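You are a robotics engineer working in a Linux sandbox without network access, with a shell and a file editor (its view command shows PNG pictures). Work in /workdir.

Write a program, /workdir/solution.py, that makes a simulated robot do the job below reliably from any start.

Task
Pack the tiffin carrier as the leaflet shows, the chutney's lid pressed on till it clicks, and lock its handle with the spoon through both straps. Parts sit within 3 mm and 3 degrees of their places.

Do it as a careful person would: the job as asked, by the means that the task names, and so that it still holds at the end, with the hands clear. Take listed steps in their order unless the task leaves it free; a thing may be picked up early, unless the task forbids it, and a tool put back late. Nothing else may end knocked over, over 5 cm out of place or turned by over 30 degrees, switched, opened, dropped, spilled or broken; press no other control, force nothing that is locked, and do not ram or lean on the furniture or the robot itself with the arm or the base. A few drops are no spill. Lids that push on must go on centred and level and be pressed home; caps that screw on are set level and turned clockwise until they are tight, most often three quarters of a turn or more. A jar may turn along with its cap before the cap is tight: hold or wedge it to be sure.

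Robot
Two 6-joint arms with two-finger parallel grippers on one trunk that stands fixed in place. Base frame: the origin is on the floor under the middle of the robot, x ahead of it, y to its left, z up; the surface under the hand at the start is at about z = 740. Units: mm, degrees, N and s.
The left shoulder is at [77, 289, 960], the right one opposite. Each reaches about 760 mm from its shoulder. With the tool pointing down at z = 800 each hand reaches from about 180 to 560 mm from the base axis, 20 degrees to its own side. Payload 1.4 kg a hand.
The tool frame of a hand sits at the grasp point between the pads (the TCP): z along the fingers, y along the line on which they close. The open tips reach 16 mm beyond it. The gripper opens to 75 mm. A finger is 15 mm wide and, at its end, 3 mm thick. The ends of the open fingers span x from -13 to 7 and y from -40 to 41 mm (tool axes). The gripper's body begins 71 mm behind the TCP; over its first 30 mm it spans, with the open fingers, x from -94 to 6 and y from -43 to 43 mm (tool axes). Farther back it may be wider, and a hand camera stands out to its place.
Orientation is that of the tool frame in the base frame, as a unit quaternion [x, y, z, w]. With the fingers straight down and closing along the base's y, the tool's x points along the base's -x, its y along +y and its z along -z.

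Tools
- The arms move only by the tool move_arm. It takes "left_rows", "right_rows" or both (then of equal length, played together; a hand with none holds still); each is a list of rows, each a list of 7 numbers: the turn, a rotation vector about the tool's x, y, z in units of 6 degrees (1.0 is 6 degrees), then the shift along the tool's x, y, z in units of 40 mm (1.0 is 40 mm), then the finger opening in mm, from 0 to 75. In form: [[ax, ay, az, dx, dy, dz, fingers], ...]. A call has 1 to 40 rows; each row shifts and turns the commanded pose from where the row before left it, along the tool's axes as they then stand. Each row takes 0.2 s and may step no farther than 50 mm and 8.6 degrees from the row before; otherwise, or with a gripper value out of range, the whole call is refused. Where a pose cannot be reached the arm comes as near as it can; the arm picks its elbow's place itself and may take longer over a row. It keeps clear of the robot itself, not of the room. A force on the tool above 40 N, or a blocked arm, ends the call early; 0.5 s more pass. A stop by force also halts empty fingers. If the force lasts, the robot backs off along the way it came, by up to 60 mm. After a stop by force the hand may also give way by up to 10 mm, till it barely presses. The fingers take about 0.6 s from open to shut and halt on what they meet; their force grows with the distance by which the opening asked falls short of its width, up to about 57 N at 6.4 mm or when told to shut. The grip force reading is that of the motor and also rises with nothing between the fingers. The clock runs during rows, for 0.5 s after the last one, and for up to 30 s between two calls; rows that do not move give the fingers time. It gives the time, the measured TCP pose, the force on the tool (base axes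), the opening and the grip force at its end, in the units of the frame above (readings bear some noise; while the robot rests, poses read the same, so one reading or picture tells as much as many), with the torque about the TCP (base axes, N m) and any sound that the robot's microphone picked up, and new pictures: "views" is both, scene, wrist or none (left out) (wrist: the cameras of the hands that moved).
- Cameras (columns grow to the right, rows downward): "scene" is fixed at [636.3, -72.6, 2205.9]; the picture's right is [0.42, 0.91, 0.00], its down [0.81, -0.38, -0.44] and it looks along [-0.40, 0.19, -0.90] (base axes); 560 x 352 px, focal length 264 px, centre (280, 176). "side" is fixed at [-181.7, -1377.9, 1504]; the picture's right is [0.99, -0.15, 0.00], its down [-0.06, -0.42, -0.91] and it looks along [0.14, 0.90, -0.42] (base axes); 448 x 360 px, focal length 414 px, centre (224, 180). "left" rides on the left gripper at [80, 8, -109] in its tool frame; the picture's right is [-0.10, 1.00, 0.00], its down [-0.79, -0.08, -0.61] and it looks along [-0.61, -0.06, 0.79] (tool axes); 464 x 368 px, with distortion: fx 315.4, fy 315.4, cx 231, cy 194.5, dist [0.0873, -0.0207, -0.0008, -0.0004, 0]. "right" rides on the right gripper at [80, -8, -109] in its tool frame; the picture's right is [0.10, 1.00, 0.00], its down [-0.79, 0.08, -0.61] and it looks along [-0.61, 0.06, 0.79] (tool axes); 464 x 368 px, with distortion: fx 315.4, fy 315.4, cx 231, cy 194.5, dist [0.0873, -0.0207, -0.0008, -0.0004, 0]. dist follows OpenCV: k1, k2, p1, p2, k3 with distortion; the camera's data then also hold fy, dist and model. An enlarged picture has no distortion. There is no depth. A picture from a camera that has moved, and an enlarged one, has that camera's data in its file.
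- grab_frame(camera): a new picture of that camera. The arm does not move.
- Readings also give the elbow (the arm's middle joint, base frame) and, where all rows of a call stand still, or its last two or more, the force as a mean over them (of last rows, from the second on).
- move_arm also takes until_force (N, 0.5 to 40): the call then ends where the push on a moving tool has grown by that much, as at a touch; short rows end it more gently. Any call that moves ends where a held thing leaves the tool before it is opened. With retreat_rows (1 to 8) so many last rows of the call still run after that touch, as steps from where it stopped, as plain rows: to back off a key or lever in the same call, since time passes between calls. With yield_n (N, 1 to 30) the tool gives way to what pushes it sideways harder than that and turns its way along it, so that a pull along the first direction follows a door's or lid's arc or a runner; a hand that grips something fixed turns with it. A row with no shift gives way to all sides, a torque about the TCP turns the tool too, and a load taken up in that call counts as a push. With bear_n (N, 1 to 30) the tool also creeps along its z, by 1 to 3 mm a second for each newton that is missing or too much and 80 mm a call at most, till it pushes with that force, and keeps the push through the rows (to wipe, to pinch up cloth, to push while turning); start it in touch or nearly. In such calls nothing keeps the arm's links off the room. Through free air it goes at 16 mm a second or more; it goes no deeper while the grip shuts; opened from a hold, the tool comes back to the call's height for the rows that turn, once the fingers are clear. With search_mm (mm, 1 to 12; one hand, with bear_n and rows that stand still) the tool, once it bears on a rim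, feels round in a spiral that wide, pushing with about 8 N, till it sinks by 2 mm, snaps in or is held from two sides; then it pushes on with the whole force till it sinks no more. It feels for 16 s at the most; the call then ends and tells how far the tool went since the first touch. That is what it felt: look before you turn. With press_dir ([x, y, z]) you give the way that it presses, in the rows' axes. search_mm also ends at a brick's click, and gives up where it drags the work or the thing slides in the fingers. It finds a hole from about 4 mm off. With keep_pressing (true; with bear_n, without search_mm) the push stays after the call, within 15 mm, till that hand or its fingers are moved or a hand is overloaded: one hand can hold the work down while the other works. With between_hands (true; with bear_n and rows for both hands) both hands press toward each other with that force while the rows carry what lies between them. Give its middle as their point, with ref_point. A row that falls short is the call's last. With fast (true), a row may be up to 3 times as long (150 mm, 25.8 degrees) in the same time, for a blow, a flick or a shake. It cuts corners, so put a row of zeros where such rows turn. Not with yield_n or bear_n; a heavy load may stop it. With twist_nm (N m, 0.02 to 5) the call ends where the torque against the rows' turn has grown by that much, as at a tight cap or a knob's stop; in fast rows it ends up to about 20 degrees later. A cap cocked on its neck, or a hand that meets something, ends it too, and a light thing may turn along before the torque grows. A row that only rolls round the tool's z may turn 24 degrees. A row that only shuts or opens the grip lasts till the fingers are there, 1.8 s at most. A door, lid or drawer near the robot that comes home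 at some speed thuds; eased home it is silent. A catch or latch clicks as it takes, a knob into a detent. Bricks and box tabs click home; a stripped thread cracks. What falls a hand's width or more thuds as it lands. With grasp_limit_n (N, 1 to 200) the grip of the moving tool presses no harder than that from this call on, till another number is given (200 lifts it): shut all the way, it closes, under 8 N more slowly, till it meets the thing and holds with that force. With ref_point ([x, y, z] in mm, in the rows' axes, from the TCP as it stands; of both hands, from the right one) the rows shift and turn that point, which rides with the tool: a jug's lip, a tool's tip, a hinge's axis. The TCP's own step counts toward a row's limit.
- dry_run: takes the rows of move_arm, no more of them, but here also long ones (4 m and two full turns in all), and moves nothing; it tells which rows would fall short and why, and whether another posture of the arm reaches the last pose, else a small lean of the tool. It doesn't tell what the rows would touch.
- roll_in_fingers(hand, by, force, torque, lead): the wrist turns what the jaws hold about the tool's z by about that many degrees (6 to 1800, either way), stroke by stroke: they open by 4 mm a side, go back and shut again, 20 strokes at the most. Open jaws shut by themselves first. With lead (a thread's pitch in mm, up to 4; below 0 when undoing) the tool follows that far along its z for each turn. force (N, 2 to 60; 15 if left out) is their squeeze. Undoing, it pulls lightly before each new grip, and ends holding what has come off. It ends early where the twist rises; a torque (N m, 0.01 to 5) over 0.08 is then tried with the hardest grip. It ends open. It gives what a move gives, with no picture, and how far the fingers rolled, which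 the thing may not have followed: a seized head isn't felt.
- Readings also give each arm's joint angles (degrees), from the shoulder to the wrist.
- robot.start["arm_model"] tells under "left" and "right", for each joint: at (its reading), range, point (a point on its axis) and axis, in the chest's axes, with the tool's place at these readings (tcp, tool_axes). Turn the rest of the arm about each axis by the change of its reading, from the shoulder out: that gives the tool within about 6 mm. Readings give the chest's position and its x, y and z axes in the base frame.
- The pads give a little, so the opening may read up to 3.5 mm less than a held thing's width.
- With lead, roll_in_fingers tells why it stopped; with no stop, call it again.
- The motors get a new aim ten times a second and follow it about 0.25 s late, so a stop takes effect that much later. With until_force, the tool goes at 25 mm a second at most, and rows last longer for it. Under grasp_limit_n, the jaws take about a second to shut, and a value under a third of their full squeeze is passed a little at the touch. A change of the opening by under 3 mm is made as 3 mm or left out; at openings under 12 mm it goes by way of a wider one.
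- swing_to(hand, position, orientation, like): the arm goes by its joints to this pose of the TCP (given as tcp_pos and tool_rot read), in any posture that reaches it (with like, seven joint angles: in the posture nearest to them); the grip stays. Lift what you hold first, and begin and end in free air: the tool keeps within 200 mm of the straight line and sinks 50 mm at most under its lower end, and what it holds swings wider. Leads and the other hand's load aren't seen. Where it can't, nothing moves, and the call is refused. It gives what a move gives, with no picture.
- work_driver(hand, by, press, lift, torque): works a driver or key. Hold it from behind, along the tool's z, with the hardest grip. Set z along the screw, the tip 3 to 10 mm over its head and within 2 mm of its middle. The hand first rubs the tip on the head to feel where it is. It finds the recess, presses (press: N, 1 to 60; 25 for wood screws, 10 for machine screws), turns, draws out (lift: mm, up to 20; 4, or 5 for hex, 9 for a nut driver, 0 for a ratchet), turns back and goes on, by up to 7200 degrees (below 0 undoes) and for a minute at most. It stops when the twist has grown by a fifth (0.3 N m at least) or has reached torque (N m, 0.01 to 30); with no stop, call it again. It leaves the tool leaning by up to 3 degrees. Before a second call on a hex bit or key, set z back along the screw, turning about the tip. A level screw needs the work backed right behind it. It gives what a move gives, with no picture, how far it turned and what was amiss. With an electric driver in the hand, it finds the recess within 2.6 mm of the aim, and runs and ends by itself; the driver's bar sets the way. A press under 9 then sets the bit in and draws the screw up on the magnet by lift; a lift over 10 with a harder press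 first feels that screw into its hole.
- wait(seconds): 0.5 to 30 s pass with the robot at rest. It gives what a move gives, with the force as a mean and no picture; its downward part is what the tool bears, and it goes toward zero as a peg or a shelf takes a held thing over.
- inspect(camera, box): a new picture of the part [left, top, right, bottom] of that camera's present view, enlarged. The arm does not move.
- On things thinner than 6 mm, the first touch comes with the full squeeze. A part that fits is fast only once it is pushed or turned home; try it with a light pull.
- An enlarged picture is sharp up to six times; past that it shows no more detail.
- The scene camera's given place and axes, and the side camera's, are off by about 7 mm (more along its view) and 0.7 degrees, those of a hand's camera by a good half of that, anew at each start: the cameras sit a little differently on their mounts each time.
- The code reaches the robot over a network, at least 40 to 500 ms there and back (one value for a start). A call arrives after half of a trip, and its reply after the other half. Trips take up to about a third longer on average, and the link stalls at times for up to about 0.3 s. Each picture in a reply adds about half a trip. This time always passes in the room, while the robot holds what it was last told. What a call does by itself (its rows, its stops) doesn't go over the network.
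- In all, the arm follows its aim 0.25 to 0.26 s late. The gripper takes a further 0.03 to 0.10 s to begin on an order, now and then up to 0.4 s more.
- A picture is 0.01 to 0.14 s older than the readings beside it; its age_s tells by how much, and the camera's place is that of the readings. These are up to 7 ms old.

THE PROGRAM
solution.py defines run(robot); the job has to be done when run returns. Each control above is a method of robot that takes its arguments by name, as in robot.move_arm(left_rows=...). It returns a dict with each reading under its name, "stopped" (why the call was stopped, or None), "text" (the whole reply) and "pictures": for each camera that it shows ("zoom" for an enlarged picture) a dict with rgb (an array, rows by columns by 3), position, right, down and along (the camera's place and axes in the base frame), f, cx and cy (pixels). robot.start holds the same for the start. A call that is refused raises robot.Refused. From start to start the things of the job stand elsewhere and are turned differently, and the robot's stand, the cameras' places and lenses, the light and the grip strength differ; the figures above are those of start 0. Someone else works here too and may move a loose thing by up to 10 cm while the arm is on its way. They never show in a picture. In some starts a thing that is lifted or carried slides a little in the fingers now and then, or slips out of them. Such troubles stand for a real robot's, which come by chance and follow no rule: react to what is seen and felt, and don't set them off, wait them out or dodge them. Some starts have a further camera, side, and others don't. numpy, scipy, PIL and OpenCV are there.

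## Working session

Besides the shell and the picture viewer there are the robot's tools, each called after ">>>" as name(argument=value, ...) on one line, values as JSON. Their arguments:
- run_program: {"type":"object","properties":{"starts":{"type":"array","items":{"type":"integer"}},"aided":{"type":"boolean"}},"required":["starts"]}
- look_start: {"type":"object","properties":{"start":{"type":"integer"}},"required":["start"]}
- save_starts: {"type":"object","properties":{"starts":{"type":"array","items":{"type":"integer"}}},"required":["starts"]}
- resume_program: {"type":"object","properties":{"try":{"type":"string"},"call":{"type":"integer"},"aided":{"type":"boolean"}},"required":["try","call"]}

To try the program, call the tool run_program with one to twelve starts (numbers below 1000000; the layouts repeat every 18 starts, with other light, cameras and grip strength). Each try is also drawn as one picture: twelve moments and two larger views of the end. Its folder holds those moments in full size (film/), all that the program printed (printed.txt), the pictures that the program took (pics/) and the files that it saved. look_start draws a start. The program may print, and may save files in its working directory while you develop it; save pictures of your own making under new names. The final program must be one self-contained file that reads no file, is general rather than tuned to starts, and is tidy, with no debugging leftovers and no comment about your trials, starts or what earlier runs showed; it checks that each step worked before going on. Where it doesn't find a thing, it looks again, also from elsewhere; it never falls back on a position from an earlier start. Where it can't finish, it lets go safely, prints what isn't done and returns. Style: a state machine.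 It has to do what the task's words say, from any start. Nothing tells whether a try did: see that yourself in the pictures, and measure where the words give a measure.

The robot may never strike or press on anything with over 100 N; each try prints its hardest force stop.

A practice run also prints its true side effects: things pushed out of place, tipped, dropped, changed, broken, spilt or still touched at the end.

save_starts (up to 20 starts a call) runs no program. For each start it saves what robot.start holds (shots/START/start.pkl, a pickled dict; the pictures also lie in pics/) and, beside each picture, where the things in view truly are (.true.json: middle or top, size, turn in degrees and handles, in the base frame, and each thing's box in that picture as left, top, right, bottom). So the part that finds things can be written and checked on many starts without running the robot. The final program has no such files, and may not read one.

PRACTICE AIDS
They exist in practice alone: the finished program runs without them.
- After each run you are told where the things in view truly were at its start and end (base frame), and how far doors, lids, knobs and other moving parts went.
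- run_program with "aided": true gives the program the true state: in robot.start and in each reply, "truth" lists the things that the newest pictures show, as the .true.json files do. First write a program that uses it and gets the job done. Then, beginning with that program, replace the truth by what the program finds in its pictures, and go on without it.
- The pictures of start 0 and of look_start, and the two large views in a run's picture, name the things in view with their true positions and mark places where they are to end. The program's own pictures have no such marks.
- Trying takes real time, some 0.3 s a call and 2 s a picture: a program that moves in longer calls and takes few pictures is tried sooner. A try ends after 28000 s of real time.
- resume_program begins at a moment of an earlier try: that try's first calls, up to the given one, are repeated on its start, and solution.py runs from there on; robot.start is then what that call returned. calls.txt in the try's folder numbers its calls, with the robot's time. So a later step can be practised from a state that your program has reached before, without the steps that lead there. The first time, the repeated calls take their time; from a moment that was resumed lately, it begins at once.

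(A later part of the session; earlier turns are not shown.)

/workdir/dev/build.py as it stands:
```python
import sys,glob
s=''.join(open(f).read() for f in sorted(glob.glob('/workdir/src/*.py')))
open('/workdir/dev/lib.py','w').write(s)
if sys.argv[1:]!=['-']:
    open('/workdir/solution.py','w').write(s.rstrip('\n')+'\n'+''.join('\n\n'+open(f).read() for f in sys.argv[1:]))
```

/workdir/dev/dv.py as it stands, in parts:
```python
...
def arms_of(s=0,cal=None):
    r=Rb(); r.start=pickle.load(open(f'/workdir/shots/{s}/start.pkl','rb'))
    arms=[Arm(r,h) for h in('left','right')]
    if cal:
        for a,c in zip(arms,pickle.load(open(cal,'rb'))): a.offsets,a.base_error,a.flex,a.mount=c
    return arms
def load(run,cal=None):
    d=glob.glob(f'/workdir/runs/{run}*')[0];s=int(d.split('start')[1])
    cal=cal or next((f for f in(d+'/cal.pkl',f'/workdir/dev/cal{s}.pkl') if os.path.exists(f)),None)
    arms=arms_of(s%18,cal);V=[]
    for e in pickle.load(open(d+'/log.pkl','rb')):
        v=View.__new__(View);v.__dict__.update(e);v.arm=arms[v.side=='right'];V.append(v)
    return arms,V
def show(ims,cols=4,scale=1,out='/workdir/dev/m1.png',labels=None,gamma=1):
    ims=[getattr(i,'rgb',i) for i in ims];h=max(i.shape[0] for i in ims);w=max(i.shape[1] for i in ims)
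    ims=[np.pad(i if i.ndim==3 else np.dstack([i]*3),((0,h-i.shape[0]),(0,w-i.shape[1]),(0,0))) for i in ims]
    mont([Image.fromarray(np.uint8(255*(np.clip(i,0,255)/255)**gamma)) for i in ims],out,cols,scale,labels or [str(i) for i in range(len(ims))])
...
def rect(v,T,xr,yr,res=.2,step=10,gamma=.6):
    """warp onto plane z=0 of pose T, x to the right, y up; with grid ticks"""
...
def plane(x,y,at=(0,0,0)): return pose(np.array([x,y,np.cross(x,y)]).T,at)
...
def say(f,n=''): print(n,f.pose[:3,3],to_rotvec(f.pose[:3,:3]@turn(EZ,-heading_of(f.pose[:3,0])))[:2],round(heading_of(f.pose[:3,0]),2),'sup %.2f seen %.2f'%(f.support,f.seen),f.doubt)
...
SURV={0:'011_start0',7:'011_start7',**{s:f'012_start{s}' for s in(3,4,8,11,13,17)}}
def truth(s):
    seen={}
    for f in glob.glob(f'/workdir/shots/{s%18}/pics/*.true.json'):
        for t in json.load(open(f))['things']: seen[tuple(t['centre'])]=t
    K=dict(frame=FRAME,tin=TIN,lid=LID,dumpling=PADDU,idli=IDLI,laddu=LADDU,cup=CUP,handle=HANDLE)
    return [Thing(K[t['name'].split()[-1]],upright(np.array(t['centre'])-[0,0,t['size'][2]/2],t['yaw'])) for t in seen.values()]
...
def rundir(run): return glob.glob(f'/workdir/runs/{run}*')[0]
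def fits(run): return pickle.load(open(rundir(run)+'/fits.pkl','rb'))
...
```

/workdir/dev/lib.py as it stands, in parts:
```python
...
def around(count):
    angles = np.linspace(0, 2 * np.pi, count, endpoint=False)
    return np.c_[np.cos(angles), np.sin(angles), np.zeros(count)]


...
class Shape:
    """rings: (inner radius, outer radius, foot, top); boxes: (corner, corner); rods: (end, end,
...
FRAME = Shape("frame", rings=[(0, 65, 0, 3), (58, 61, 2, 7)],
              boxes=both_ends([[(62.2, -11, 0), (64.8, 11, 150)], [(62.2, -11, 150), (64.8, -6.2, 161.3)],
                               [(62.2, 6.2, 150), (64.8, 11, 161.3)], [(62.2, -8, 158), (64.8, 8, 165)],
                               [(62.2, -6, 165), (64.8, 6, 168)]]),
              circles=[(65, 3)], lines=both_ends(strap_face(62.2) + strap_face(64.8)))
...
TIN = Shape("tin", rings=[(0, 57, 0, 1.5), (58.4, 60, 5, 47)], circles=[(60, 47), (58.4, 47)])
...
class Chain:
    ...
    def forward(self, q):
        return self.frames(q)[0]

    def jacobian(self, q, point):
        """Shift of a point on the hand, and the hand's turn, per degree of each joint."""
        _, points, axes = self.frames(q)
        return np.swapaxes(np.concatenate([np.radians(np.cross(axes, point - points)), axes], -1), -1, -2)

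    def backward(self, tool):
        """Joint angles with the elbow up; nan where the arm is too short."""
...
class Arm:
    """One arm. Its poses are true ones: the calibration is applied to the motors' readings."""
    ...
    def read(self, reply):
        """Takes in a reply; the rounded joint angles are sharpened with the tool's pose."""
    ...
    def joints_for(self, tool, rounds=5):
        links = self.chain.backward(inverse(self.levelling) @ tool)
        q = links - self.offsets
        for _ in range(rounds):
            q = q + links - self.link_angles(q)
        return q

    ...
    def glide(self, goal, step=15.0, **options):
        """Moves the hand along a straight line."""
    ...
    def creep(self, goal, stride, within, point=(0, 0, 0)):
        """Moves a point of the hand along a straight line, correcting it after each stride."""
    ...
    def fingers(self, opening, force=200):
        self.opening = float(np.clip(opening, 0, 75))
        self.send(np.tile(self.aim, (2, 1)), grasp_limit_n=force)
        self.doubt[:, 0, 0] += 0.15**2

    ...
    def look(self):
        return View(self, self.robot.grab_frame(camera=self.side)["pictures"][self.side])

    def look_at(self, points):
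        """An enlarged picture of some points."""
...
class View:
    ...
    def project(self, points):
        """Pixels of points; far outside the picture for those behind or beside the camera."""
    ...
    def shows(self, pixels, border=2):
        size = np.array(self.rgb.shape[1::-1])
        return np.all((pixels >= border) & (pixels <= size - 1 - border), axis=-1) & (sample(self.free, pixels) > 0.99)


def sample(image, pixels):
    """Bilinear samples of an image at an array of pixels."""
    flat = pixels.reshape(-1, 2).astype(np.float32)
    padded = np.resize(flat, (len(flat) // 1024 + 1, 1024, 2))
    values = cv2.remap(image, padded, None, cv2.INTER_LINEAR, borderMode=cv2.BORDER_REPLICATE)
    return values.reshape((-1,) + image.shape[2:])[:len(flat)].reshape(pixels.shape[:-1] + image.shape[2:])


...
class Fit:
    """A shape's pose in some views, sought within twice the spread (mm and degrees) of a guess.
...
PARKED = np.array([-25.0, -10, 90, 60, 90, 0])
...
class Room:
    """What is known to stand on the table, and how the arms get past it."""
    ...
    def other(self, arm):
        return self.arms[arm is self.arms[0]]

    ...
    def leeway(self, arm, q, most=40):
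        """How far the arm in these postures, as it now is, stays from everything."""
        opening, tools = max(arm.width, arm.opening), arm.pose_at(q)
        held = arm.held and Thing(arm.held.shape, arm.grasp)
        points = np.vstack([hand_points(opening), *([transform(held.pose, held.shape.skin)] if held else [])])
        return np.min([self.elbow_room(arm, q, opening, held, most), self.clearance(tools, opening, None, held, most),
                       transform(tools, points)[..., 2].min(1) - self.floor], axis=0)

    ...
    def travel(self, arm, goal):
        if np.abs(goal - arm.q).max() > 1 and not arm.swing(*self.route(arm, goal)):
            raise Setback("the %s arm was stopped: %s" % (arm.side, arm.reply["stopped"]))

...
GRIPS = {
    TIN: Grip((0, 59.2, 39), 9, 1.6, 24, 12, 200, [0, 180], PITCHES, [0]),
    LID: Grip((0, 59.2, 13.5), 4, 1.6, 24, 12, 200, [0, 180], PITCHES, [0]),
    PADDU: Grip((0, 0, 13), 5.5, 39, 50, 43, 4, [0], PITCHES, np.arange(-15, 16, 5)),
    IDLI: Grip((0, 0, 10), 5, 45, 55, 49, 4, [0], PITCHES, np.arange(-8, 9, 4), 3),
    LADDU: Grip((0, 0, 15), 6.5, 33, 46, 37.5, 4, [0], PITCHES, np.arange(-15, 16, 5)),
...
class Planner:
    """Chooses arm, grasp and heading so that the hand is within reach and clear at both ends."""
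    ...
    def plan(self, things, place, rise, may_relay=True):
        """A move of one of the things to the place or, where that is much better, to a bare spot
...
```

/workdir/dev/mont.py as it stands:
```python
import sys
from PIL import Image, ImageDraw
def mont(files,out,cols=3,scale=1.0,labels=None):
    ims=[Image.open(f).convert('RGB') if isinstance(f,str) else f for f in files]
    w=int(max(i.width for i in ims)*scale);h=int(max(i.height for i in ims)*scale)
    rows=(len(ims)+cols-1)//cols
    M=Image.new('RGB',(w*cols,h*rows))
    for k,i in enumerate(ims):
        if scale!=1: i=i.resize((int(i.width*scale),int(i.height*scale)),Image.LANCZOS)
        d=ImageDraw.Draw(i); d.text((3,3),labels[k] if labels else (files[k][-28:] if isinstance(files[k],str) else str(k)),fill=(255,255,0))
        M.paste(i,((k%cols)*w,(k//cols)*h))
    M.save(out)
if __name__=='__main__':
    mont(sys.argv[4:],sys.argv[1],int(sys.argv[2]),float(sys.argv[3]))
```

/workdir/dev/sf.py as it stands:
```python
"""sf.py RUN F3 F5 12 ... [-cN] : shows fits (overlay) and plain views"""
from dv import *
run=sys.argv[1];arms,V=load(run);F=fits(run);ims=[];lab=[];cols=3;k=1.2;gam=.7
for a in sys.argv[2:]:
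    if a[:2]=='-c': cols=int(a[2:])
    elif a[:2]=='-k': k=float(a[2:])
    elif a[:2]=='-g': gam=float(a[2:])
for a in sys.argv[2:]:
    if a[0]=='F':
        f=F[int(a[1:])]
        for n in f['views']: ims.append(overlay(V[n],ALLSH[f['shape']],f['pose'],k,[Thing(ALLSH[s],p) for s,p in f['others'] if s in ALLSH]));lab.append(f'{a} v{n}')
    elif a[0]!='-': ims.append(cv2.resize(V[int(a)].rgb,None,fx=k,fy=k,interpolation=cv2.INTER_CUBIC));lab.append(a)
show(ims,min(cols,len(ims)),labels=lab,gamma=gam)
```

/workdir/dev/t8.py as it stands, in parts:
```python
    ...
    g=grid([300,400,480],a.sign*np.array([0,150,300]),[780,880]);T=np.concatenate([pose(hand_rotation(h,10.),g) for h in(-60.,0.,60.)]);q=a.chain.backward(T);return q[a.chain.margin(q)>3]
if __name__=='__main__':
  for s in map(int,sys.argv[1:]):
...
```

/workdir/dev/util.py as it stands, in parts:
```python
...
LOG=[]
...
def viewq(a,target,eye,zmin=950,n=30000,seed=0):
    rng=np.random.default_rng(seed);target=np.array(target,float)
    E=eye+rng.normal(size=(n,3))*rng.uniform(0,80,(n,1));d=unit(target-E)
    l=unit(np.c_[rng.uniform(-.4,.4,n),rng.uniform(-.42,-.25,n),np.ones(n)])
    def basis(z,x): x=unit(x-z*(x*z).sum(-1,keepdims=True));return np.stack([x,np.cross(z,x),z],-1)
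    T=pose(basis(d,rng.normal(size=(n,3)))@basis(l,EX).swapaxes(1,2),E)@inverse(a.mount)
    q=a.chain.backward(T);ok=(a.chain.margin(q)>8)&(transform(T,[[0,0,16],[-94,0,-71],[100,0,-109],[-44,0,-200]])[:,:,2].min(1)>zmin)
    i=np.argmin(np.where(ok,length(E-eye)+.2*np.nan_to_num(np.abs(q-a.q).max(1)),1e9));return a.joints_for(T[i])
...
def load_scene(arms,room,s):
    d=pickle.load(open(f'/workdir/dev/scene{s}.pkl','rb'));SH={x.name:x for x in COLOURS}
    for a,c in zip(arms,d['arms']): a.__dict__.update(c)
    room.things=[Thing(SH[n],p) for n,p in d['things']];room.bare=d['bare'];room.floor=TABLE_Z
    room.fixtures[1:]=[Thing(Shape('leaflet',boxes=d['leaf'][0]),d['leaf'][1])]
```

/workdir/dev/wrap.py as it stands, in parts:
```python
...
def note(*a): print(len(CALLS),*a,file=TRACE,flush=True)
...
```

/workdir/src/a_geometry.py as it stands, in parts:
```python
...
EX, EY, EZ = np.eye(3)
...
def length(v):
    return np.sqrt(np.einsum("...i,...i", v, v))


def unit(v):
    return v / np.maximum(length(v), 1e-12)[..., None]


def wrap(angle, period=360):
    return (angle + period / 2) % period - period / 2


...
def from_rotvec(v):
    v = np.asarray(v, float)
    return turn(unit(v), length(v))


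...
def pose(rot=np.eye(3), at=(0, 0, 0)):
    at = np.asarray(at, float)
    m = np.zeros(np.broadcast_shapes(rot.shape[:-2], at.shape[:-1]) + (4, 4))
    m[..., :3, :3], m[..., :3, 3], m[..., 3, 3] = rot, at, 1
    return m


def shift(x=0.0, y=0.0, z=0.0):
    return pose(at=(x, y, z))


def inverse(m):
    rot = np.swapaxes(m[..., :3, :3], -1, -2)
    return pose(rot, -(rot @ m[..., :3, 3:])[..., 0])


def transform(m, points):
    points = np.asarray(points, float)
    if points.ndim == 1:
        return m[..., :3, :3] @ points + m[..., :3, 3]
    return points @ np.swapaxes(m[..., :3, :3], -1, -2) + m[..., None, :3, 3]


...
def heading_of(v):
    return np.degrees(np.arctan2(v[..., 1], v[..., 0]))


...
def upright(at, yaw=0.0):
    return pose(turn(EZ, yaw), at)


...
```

View /workdir/dev/m1.png

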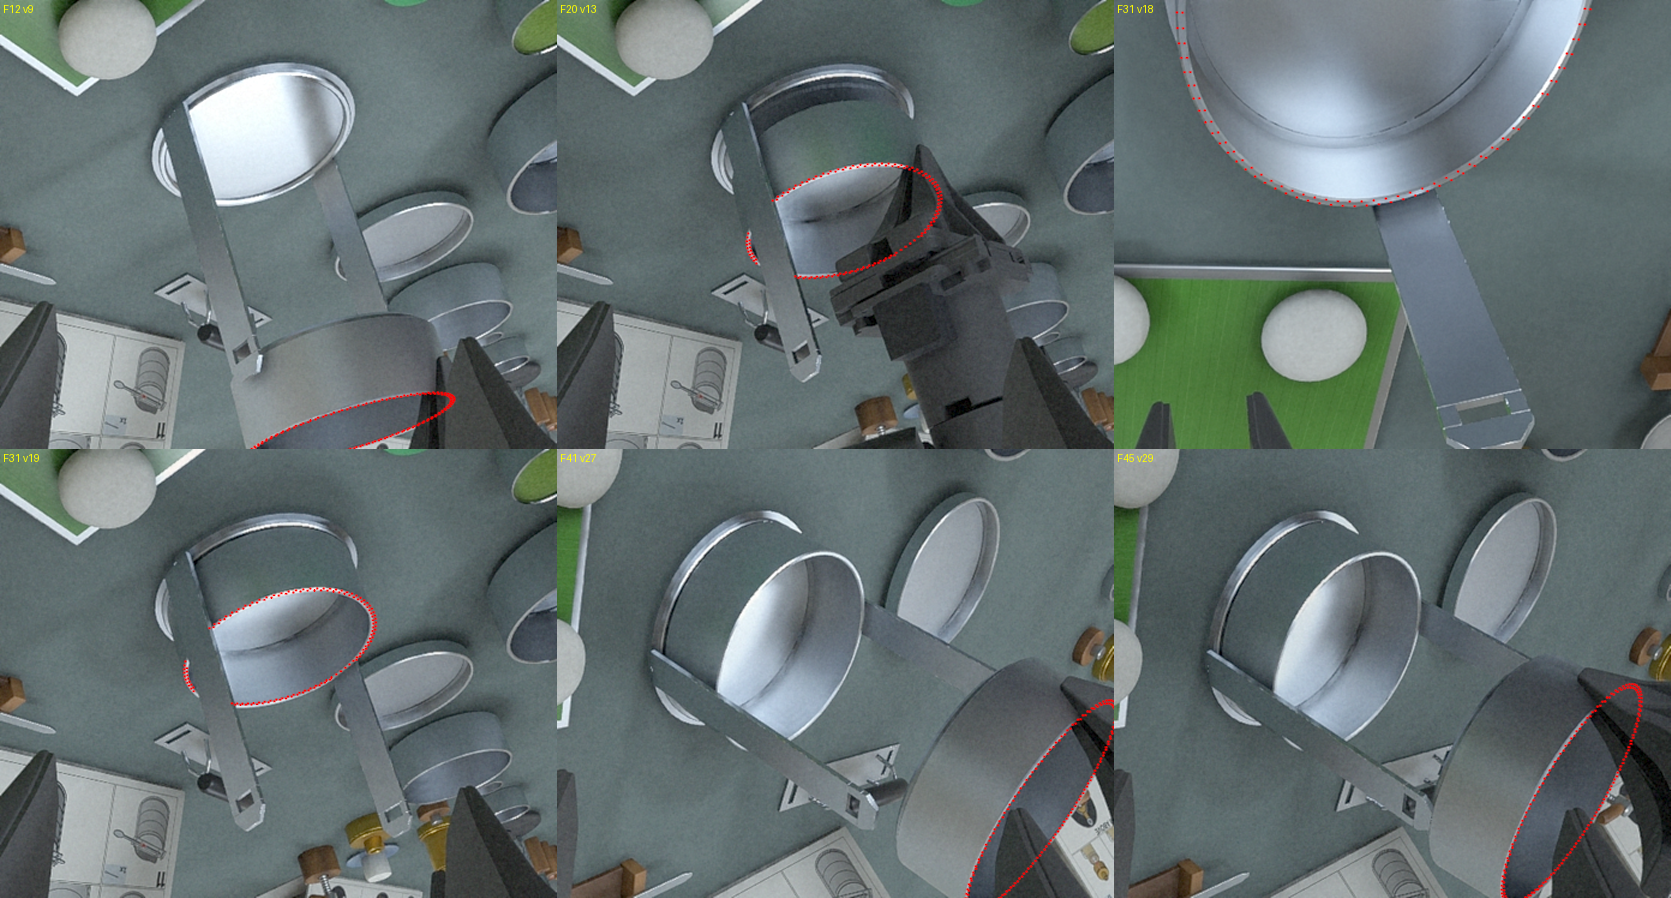

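```bash
cd /workdir/dev; cat > sec.py <<'E'
from dv import *
def section(items,shape,rr,zr,res=.1):
    rs=np.arange(*rr,res);zs=np.arange(zr[1],zr[0],-res);tot=np.zeros((len(zs),len(rs)));cnt=tot+1e-9
    sp=around(90)
    for v,T in items:
        g=cv2.GaussianBlur(v.rgb.astype(np.float32).mean(2),(0,0),.7);gx,gy=cv2.Sobel(g,-1,1,0)/8,cv2.Sobel(g,-1,0,1)/8
        eye=transform(inverse(T),v.pose[:3,3])
        for s in sp:
            P=rs[None,:,None]*s+zs[:,None,None]*EZ;u=v.project(transform(T,P.reshape(-1,3))).reshape(*P.shape[:2],2)
            c=P[len(zs)//2,len(rs)//2]
            if not v.shows(u[::10,::10]).all() or not OK(s,c,eye): continue
            t=unit(v.project(transform(T,c+.1*np.cross(EZ,s)))-v.project(transform(T,c)))
            e=np.abs(sample(gx,u)*t[1]-sample(gy,u)*t[0]);e/=np.percentile(e,97)+1
            tot+=np.minimum(e,1);cnt+=1
    im=tot/cnt;im=cv2.resize(np.uint8(255*(im-im.min())/np.ptp(im)),None,fx=3,fy=3);im=np.dstack([im]*3)
    for r in range(int(rr[0])+1,int(rr[1])): x=int((r-rr[0])/res*3);im[::6,x]=(255,0,0);cv2.putText(im,str(r),(x,10),0,.35,(255,255,0))
    for z in range(int(zr[0])+1,int(zr[1])): y=int((zr[1]-z)/res*3);im[y,::6]=(255,0,0);cv2.putText(im,str(z),(0,y),0,.35,(255,255,0))
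    print(cnt.max());return im
if __name__=='__main__':
    arms,V=load('015');F=fits('015')
    it=[(V[F[i]['views'][0]],F[i]['pose']) for i in(0,1,2,33,34,35)]
    a2,V2=load('010')
    for i in(20,24,31):
        v=V2[i];t=min((t for t in truth(0) if t.shape is TIN),key=lambda t:length(v.project(t.middle)-[232,184]))
        it.append((v,Fit(TIN,t.pose,[v],[2,2,.5,0,0,0]).pose))
    ims=[]
    OK=lambda s,c,e:True;ims.append(section(it,TIN,(53,65),(41,53)))
    OK=lambda s,c,e:length((c+(e-c)*(49-c[2])/(e[2]-c[2]))[:2])<50;ims.append(section(it,TIN,(50,62),(-2,10)))
    OK=lambda s,c,e:(e-c)@s>15;ims.append(section(it,TIN,(53,65),(-2,10)))
    show(ims,3)
E
python3 sec.py
```

```text
395.000000001
212.000000001
155.000000001
```

View /workdir/dev/m1.png

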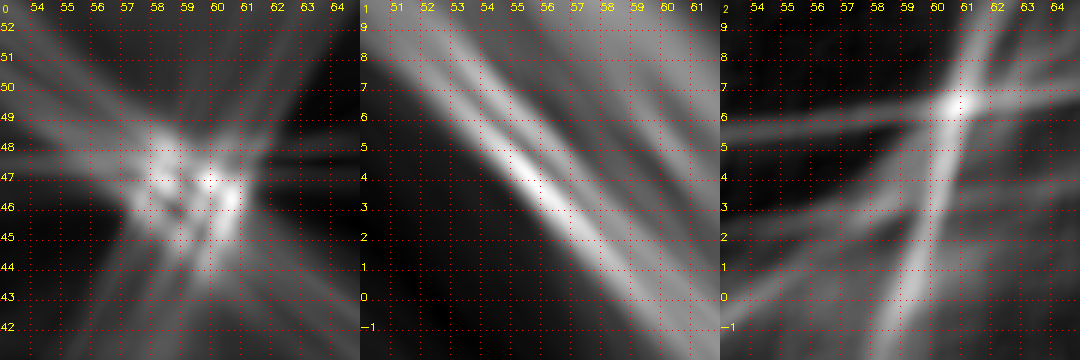

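```bash
cd /workdir; cat > dev/e8.py <<'E'
def run(robot):
    arms=[Arm(robot,h) for h in('left','right')];room=Room(arms);load_scene(arms,room,0);P=Planner(room)
    for a in arms: room.travel(a,PARKED)
    frame=room.things[0];frame.pose=frame.pose@upright([0,0,0],180.)
    z=3
    m,_=P.plan([t for t in room.things if t.shape is TIN],frame.pose@shift(z=z),178-z,False)
    a,t,g=m.arm,m.thing,GRIPS[TIN];b=room.other(a)
    oth=lambda t:[o for o in room.things if o is not t]
    a.fingers(g.approach);room.travel(a,a.joints_for(m.to_thing[0]))
    *way,hover,tool=m.to_thing;planned=t.pose
    if way: a.glide(hover)
    for share in(.45,0):
        f=Fit(TIN,t.pose,[a.look_at(t.skin)],[3,3,.7,0,0,0],oth(t));t.pose=f.pose
        goal=shift(*share*(hover-tool)[:3,3])@t.pose@inverse(planned)@tool
        a.creep(goal,40,1)
    a.look();a.fingers(0,g.force);a.look()
    a.held,a.grasp=t,inverse(a.pose)@t.pose;room.things.remove(t)
    for p in m.to_thing[-2::-1]: a.glide(p)
    room.travel(a,a.joints_for(shift(z=60)@m.to_place[0]));a.look();t.pose=a.pose@a.grasp;c=t.pose[:3,3];note(t.pose)
    def peer(target,eye,zmin=800):
        for seed in range(20):
            q=viewq(b,target,np.array(eye),zmin,seed=seed)
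            if room.leeway(b,q[None])[0]>12: break
        else: note('no view',eye);return
        room.travel(b,q);b.look();e=(b.pose@b.mount)[:3,3];note(len(LOG)-1,'eye',e-target);return e
    for d in([-30,-210,3],[-30,-180,-80],[-20,-160,140]):
        e=peer(c+[0,0,10],c+d)
        if e is None: continue
        h=heading_of(e-c);k=np.degrees(np.arccos(60/length((e-c)[:2])))
        for ang in(h+k,h-k,h):
            for zz in(3,46): b.look_at(transform(upright(c,ang),[[57,0,zz]]))
    room.travel(a,PARKED)
    c=frame.pose[:3,3];e=peer(c,c+[-110,-100,100],775)
    if e is not None:
        h=heading_of(e-c);k=np.degrees(np.arccos(60/length((e-c)[:2])))
        for ang in(h+k,h-k,h,h+180): b.look_at(transform(upright(c,ang),[[60,0,4]]))
E
python3 dev/build.py dev/util.py dev/e8.py dev/wrap.py
```

```text
(no output)
```

>>> run_program(starts=[0])

```text
start 0: the program ran to its end; ended at 52 s after 27 calls; force stops 0; side effects: tf tin1 is still touched; picture: runs/016_start0/film.png
truly, at the start (base frame, mm): carrier frame middle [400.0, 45.0, 824.0], turned -77.0 degrees; tiffin tin middle [242.0, 222.0, 763.0], turned 77.0 degrees; tiffin tin middle [258.0, 403.0, 763.0], turned 105.0 degrees; tiffin tin middle [424.0, 420.0, 763.0], turned 96.0 degrees; shallow tiffin lid middle [396.0, 254.0, 748.0], turned 90.0 degrees; fried paddu dumpling middle [223.0, -103.0, 757.0], turned -90.0 degrees; fried paddu dumpling middle [301.0, -208.0, 757.0], turned -8.0 degrees; fried paddu dumpling middle [393.0, -349.0, 753.0], turned -135.0 degrees; fried paddu dumpling middle [550.0, -273.0, 753.0], turned 15.0 degrees; small idli middle [297.0, -79.0, 754.0], turned 14.0 degrees; small idli middle [204.0, -273.0, 754.0], turned 3.0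 degrees; small idli middle [391.0, -93.0, 754.0], turned -115.0 degrees; boondi laddu middle [376.0, -195.0, 759.0], turned 169.0 degrees; boondi laddu middle [503.0, -190.0, 755.0], turned 53.0 degrees; chutney cup middle [225.0, 79.0, 754.0], turned 62.0 degrees; carrier handle middle [558.0, 207.0, 763.0], turned 84.0 degrees
truly, at the end (base frame, mm): carrier frame middle [400.0, 45.0, 824.0], turned -77.0 degrees; tiffin tin middle [242.0, 222.0, 763.0], turned 77.0 degrees; tiffin tin middle [341.0, 496.0, 1089.0], turned 30.0 degrees; tiffin tin middle [424.0, 420.0, 763.0], turned 96.0 degrees; shallow tiffin lid middle [396.0, 254.0, 748.0], turned 90.0 degrees; fried paddu dumpling middle [223.0, -103.0, 757.0], turned -90.0 degrees; fried paddu dumpling middle [301.0, -208.0, 757.0], turned -8.0 degrees; fried paddu dumpling middle [393.0, -349.0, 753.0], turned -135.0 degrees; fried paddu dumpling middle [550.0, -273.0, 753.0], turned 15.0 degrees; small idli middle [297.0, -79.0, 754.0], turned 14.0 degrees; small idli middle [204.0, -273.0, 754.0], turned 3.0 degrees; small idli middle [391.0, -93.0, 754.0], turned -115.0 degrees; boondi laddu middle [376.0, -195.0, 759.0], turned 169.0 degrees; boondi laddu middle [503.0, -190.0, 755.0], turned 53.0 degrees; chutney cup middle [225.0, 79.0, 754.0], turned 62.0 degrees; carrier handle middle [558.0, 207.0, 763.0], turned 84.0 degrees
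```

```bash
cd /workdir && tail -n 9 runs/016_start0/trace.txt | sed 's/  */ /g;s/\[ /[/g' | cut -c1-130; cd dev; python3 sf.py 016 5 6 7 8 10 12 13 15 17 21 23 25 -c4 -k.9
```

```text
13 fingers l (0, 200) 2.7 57.2
18 [[-1. -0. 0. 403.2]
 [0. -1. 0. 43.8]
 [0. 0. 1. 982.5]
 [0. 0. 0. 1. ]]
18 no view [373.2 -166.2 985.5]
18 no view [373.2 -136.2 902.5]
20 5 eye [-19.2 -160.7 132.4]
27 no view [290.6 -54.5 839.9]Traceback (most recent call last):
  File "/workdir/dev/sf.py", line 12, in <module>
    elif a[0]!='-': ims.append(cv2.resize(V[int(a)].rgb,None,fx=k,fy=k,interpolation=cv2.INTER_CUBIC));lab.append(a)
                                          ~^^^^^^^^
IndexError: list index out of range
```

```bash
cd /workdir && sed -i 's/for d in(\[-30,-210,3\],\[-30,-180,-80\],\[-20,-160,140\])/for d in([-60,-245,3],[-80,-220,-70])/; s/c+\[-110,-100,100\],775/c+[-60,-190,150],775/' dev/e8.py && python3 dev/build.py dev/util.py dev/e8.py dev/wrap.py
```

```text
(no output)
```

>>> run_program(starts=[0])

```text
start 0: the program ran to its end; ended at 54 s after 36 calls; force stops 0; side effects: tf tin1 is still touched; picture: runs/017_start0/film.png
truly, at the start (base frame, mm): carrier frame middle [400.0, 45.0, 824.0], turned -77.0 degrees; tiffin tin middle [242.0, 222.0, 763.0], turned 77.0 degrees; tiffin tin middle [258.0, 403.0, 763.0], turned 105.0 degrees; tiffin tin middle [424.0, 420.0, 763.0], turned 96.0 degrees; shallow tiffin lid middle [396.0, 254.0, 748.0], turned 90.0 degrees; fried paddu dumpling middle [223.0, -103.0, 757.0], turned -90.0 degrees; fried paddu dumpling middle [301.0, -208.0, 757.0], turned -8.0 degrees; fried paddu dumpling middle [393.0, -349.0, 753.0], turned -135.0 degrees; fried paddu dumpling middle [550.0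, -273.0, 753.0], turned 15.0 degrees; small idli middle [297.0, -79.0, 754.0], turned 14.0 degrees; small idli middle [204.0, -273.0, 754.0], turned 3.0 degrees; small idli middle [391.0, -93.0, 754.0], turned -115.0 degrees; boondi laddu middle [376.0, -195.0, 759.0], turned 169.0 degrees; boondi laddu middle [503.0, -190.0, 755.0], turned 53.0 degrees; chutney cup middle [225.0, 79.0, 754.0], turned 62.0 degrees; carrier handle middle [558.0, 207.0, 763.0], turned 84.0 degrees
truly, at the end (base frame, mm): carrier frame middle [400.0, 45.0, 824.0], turned -77.0 degrees; tiffin tin middle [242.0, 222.0, 763.0], turned 77.0 degrees; tiffin tin middle [342.0, 494.0, 1090.0], turned 31.0 degrees; tiffin tin middle [424.0, 420.0, 763.0], turned 96.0 degrees; shallow tiffin lid middle [396.0, 254.0, 748.0], turned 90.0 degrees; fried paddu dumpling middle [223.0, -103.0, 757.0], turned -90.0 degrees; fried paddu dumpling middle [301.0, -208.0, 757.0], turned -8.0 degrees; fried paddu dumpling middle [393.0, -349.0, 753.0], turned -135.0 degrees; fried paddu dumpling middle [550.0, -273.0, 753.0], turned 15.0 degrees; small idli middle [297.0, -79.0, 754.0], turned 14.0 degrees; small idli middle [204.0, -273.0, 754.0], turned 3.0 degrees; small idli middle [391.0, -93.0, 754.0], turned -115.0 degrees; boondi laddu middle [376.0, -195.0, 759.0], turned 169.0 degrees; boondi laddu middle [503.0, -190.0, 755.0], turned 53.0 degrees; chutney cup middle [225.0, 79.0, 754.0], turned 62.0 degrees; carrier handle middle [558.0, 207.0, 763.0], turned 84.0 degrees
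```

```bash
cd /workdir && tail -n 3 runs/017_start0/trace.txt; cd dev; python3 -c "
from dv import *
a,V=load('016');a,W=load('017');print(len(W))
show([V[i] for i in(3,7,10,11)]+[W[i] for i in (5,6,7,8,10,13,15,17,20,21,22,23) if i<len(W)],4,.85,gamma=.7)"
```

```text
21 5 eye [ -58.2 -245.5   -6.8]
29 12 eye [ -83.6 -221.   -82.8]
36 no view [ 340.6 -144.5  889.9]
19
```

View /workdir/dev/m1.png

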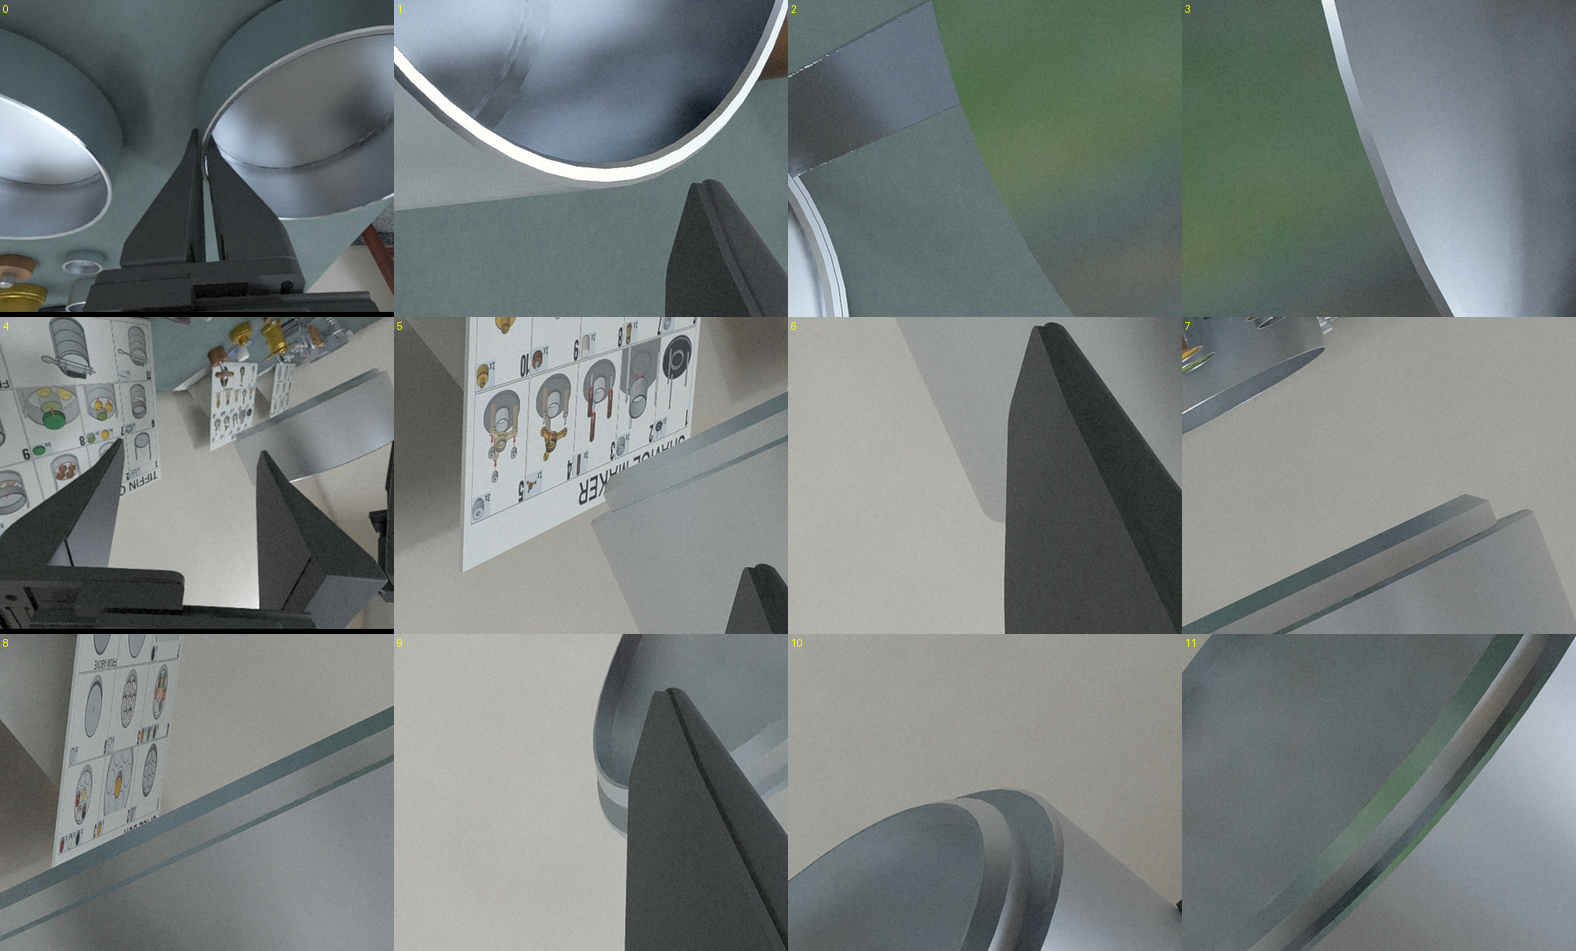

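```bash
cd /workdir/dev; cat > t11.py <<'E'
from dv import *
a,V=load('016');a,W=load('017')
T0=upright([403.2,43.8,982.5])
S=Shape('x',rings=[(0,55,0,2),(0,56.5,2,5),(58.4,59.5,5.5,46.5)],circles=[(59.5,47),(58,47),(60,5.7),(55.3,0),(57,1.8)])
f=Fit(S,T0,W[5:]+V[5:],[2,2,2,1.5,1.5,0]);say(f);T=f.pose
ims=[]
for v,zr,sg in((W[8],(-3,10),-1),(W[6],(-3,10),1),(V[7],(40,53),1)):
    e=transform(inverse(T),v.pose[:3,3]);ang=heading_of(e)+sg*np.degrees(np.arccos(58/length(e[:2])))
    ims.append(rect(v,T@upright([0,0,0],ang)@plane(EX,EZ),(51,64),zr,.03,1,1))
show(ims,3)
E
python3 t11.py
```

```text
 [403.18  42.48 985.18] [-0.01 -0.47] 0.0 sup 0.85 seen 2.40 [0.07 0.08 0.05 0.06 0.06 0.  ]
```

View /workdir/dev/m1.png

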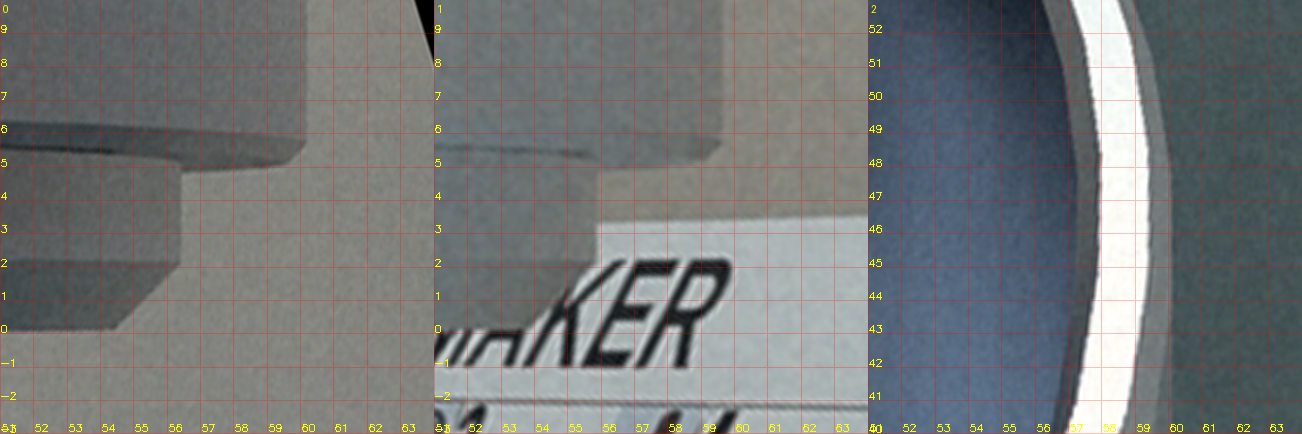

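```bash
cd /workdir/dev
cat > t12.py <<'E'
from dv import *
a,V=load('016');a,W=load('017');a,U=load('015');F=fits('015')
R=[(0,54.2,0,2),(0,56.2,2,5),(57.2,60,5.6,46.6)]
S=Shape('x',rings=R,circles=[(59.3,47),(57.9,47),(60,5.7),(54.2,0),(56.2,2)])
f=Fit(S,upright([403.2,42.5,985.2]),W[5:]+V[5:],[1,1,1,1,1,0]);say(f);T=f.pose
print('in hand',transform(inverse(V[4].hand),T[:3,3]),V[4].hand[:3,:3].T@T[:3,2]*57.3)
for nm,c in dict(two=[(59.3,47),(57.9,47)],four=[(59.3,47),(57.9,47),(60,46.3),(57.2,46.3)],low=[(59.3,47),(57.9,47),(60,5.7)],all=[(59.3,47),(57.9,47),(60,46.3),(57.2,46.3),(60,5.7)]).items():
    S=Shape('x',rings=R,circles=c);print(nm)
    for v,g in [(V[4],T)]+[(U[F[i]['views'][0]],F[i]['pose']) for i in(3,4,5,7,11,15,36,37,38,40)]:
        f=Fit(S,g,[v],[1.5,1.5,1.5,3,3,3],(),v.hand[:3,3]);print('  ',transform(inverse(v.hand),f.pose[:3,3]).round(1),(v.hand[:3,:3].T@f.pose[:3,2]*57.3)[:2].round(1),end='')
    print()
C=pickle.load(open('../runs/015_start0/calls.pkl','rb'));A=arms_of(0)[0];cmd=A.chain.forward(A.q);D=[];Q=[]
for n,k,r in C[:229]:
    if 'left_rows' not in k: continue
    for row in np.array(k['left_rows']): cmd=cmd@pose(from_rotvec(row[:3]*6),row[3:6]*40)
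    A.read(r);J=A.chain.jacobian(A.q,np.array(r['left_tcp_pos']))
    D.append(A.chain.backward(cmd)-A.q);Q.append(J[:3].T@A.force*57.3/1000+J[3:].T@np.array(r['left_wrist_torque']))
D=np.array(D);Q=np.array(Q)
for j in range(6):
    p=np.polyfit(D[:,j],Q[:,j],1);print(j,p.round(3).tolist(),'res %.3f'%np.std(Q[:,j]-np.polyval(p,D[:,j])),'range',D[:,j].min().round(1),D[:,j].max().round(1),'free',np.abs(Q[:25,j]).max().round(2))
E
python3 t12.py | sed 's/  */ /g;s/\[ /[/g'
```

```text
 [403.2 42.39 985.22] [0.05 -0.48] -0.0 sup 0.82 seen 2.43 [0.07 0.08 0.05 0.06 0.06 0. ]
in hand [2.19 58.32 43.05] [-10.3 -0.75 -56.36]
two
 [4.6 59.1 41.9] [-11.7 -2. ] [0.9 59.8 43.8] [-10.3 -1.4] [1.4 60.4 43.2] [-10.5 -2. ] [2.9 60.1 42.1] [-10.7 -2.7] [0.7 60.4 44.2] [-10.3 -3.4] [-0.3 60.5 43.6] [-9.4 -3.7] [-0.7 60.8 45.7] [-9.6 -3.5] [1.9 58.7 44.7] [-9.2 -0.6] [1.4 59. 45.2] [-9. -0.8] [6.1 59.6 42.7] [-11.4 -2.4] [5.7 58.9 43.2] [-11.2 -1.8]
four
 [1.9 58.2 43.2] [-10.7 -0.6] [1.7 60.5 43. ] [-10.7 -2.2] [1.5 60.7 43. ] [-10.6 -2.4] [2.1 61.3 42.6] [-11. -3.1] [0.1 61. 43.2] [-9.6 -2.8] [0.1 61. 43.2] [-9.6 -2.8] [-0.6 61.1 43.8] [-9.3 -2.8] [3.1 59.4 43.4] [-10. -1.6] [2.9 59.7 43.7] [-9.9 -1.8] [2.8 59. 44.5] [-9.9 -1.2] [3.6 59.9 43.7] [-10.4 -1.9]
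low
 [2. 58.7 43.6] [-10.9 -0.8] [1.4 59. 43.1] [-10.5 -1. ] [1.4 59. 43. ] [-10.5 -1.1] [0.4 59. 43.7] [-9.9 -2.5] [0.9 59.7 43.8] [-10.4 -3. ] [0.3 59. 44. ] [-9.2 -1.6] [0.8 59.6 43.9] [-10.3 -2.9] [2.8 58.3 43.7] [-9.7 -0.5] [2.8 58.3 43.8] [-9.7 -0.5] [3.8 59.1 44.4] [-10.7 -1.1] [3.7 59.3 45.3] [-10.1 -1.7]
all
 [1.6 58.4 43.5] [-10.5 -0.6] [1.3 59.1 43.1] [-10.4 -1.2] [1.4 59.1 42.9] [-10.4 -1.2] [0.8 58.6 42.5] [-9.9 -1.1] [2.1 60.3 42.5] [-10.9 -2.4] [1.7 59.5 41.1] [-10.4 -2. ] [0.7 59.4 42.4] [-9.9 -3.3] [3.6 58.8 42.8] [-10.2 -1.3] [3.6 59. 42.9] [-10.3 -1.5] [2.7 58.3 44.7] [-9.9 -0.6] [4.1 59.2 43.1] [-10.6 -1.6]
0 [-1.294, 0.168] res 0.267 range -2.1 1.3 free 0.48
1 [-1.322, -0.17] res 0.753 range -1.6 7.7 free 1.26
2 [-1.278, 0.049] res 0.626 range -1.5 5.4 free 2.46
3 [-0.169, 0.147] res 0.582 range -2.4 10.1 free 1.6
4 [-0.121, -0.014] res 0.115 range -0.7 2.8 free 0.24
5 [-0.15, 0.013] res 0.084 range -0.5 2.5 free 0.26
```

```bash
cd /workdir/dev; cat > t13.py <<'E'
from dv import *
def defl(run,side):
    C=pickle.load(open(rundir(run)+'/calls.pkl','rb'));A=arms_of(int(rundir(run).split('start')[1])%18)[side=='right'];cmd=A.chain.forward(A.q);D={}
    for i,(n,k,r) in enumerate(C):
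        if side+'_rows' not in k: continue
        for row in np.array(k[side+'_rows']): cmd=cmd@pose(from_rotvec(row[:3]*6),row[3:6]*40)
        q=A.q;A.read(r)
        if r['stopped']: cmd=A.chain.forward(A.q)
        D[i+1]=(A.chain.backward(cmd)-A.q,A.force,A.q-q)
    return D
if __name__=='__main__':
    D=defl('015','left')
    for i,(d,f,m) in D.items():
        if i<31 and i%3==0 or 40<i<82 and i%2 or 112<i<124: print(i,d.round(1),f)
    for r in SURV.values():
        if os.path.exists(rundir(r)+'/calls.pkl'):
            D=defl(r,'right');f=np.array([x[1] for x in D.values()]);d=np.array([x[0] for x in D.values()]);print(r,np.abs(f).max(0),np.abs(d).max(0).round(1),np.abs(d).mean(0))
E
python3 t13.py | sed 's/  */ /g;s/\[ /[/g'
```

```text
3 [-0. -0.3 0.3 -0.4 -0.1 -0.2] [2.6 0.6 3.2]
6 [0.1 0.3 0.1 0. 0. -0.1] [0.4 -0.8 1.1]
9 [-0. -0.7 -0.2 0.1 0.3 -0. ] [-0.3 -1.3 -1.3]
12 [-0. 0.4 -0.1 0.1 -0.1 -0.1] [-1.3 -1.3 1.4]
15 [-0.1 0.1 0.1 -0. -0.2 -0. ] [-0.6 -1.1 0.2]
18 [-0. 0.6 0. 0.4 -0.1 0.3] [-1.2 -1.3 0.7]
21 [-0.1 -0.9 -0.6 0.7 -0.2 -0.1] [0.5 -0.3 -4.2]
24 [0.4 0.1 -0.8 0.2 0. -0.4] [-3.1 4.4 -2.4]
30 [-0.1 -0.5 -0.4 -0.4 -0.1 -0.1] [0.5 0. -1.7]
41 [-0.1 0.2 0.3 -0.6 0.3 0.1] [0.7 -0.4 0.3]
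43 [0.4 0.1 0.5 -0.8 0.9 -0.2] [0.3 0.8 0.5]
47 [0.2 0.2 0.1 -0.3 0.6 0.1] [-0.7 1.8 -1.1]
49 [0.1 -0.4 -0.3 -0.1 0.4 0.5] [-1.8 0.9 -1.8]
51 [0.1 -0.4 -0.2 -0.1 0.4 0.7] [-1.5 0.2 -1.6]
53 [0.3 0.3 0.3 -0.3 0.8 0.1] [0. 0.2 0.8]
55 [0.1 -0.4 -0.2 0.7 0.4 -0.2] [-0.1 0.3 -0.5]
57 [0. -0.4 -0.2 1. 0.4 0.2] [0.3 0.8 -2. ]
59 [0.1 -0.4 -0.2 1.2 0.4 0.2] [1.6 -0.7 -2.2]
61 [0. -0.4 -0.2 1.4 0.4 0.2] [1.8 -2. -0.3]
63 [-0. -0.4 -0.2 0.8 0.3 0.7] [0.3 -0.7 -1.7]
65 [0.2 0.4 -0.2 1. 1. 0.3] [-0.9 0.4 0.5]
67 [-0. -0.3 -0.5 1.2 1.2 0.7] [0.6 -1. -2.3]
69 [-0. -0.3 -0.4 1.8 1.4 0.3] [-0.6 0.8 -1. ]
71 [-0.1 -0.3 -0.4 1.9 1.5 0.3] [0.5 -1.2 -1.3]
73 [-0.1 -0.3 -0.4 2. 1.5 0.3] [0.6 -0.5 -1.1]
75 [0. -0.3 -0.4 0.6 1. 0.3] [-1.5 1.8 -1.8]
81 [-0.1 0.2 0.4 0.3 1. 0.3] [1.3 -3.2 -0.1]
113 [0.1 -0.5 -0.8 0.1 -0.2 0.1] [-1.7 0.9 -2.9]
114 [0.1 -0.6 -0.9 0.5 0.3 -0.2] [-0.7 1. -2.5]
117 [0.2 -0.7 0.3 -0.2 0.4 0.3] [2.9 -2.5 2.1]
118 [0.1 1.3 -0.4 1.5 -0.5 0.1] [-2. 1.8 1.4]
119 [0.1 0.2 1.3 -0.2 -0.5 -0. ] [2.4 -2.5 5.1]
120 [0. 1.6 0.1 1.8 -0.6 -0. ] [-5.8 4.5 1.9]
121 [0.1 1.8 0.3 1.8 -0.7 -0.1] [-3.9 3.1 3.7]
122 [0.1 1.8 0.4 1.9 -0.6 -0. ] [-4. 3.9 3.5]
123 [0.1 0.8 1.6 0.3 -0.1 -0. ] [1. -0.5 7. ]
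```

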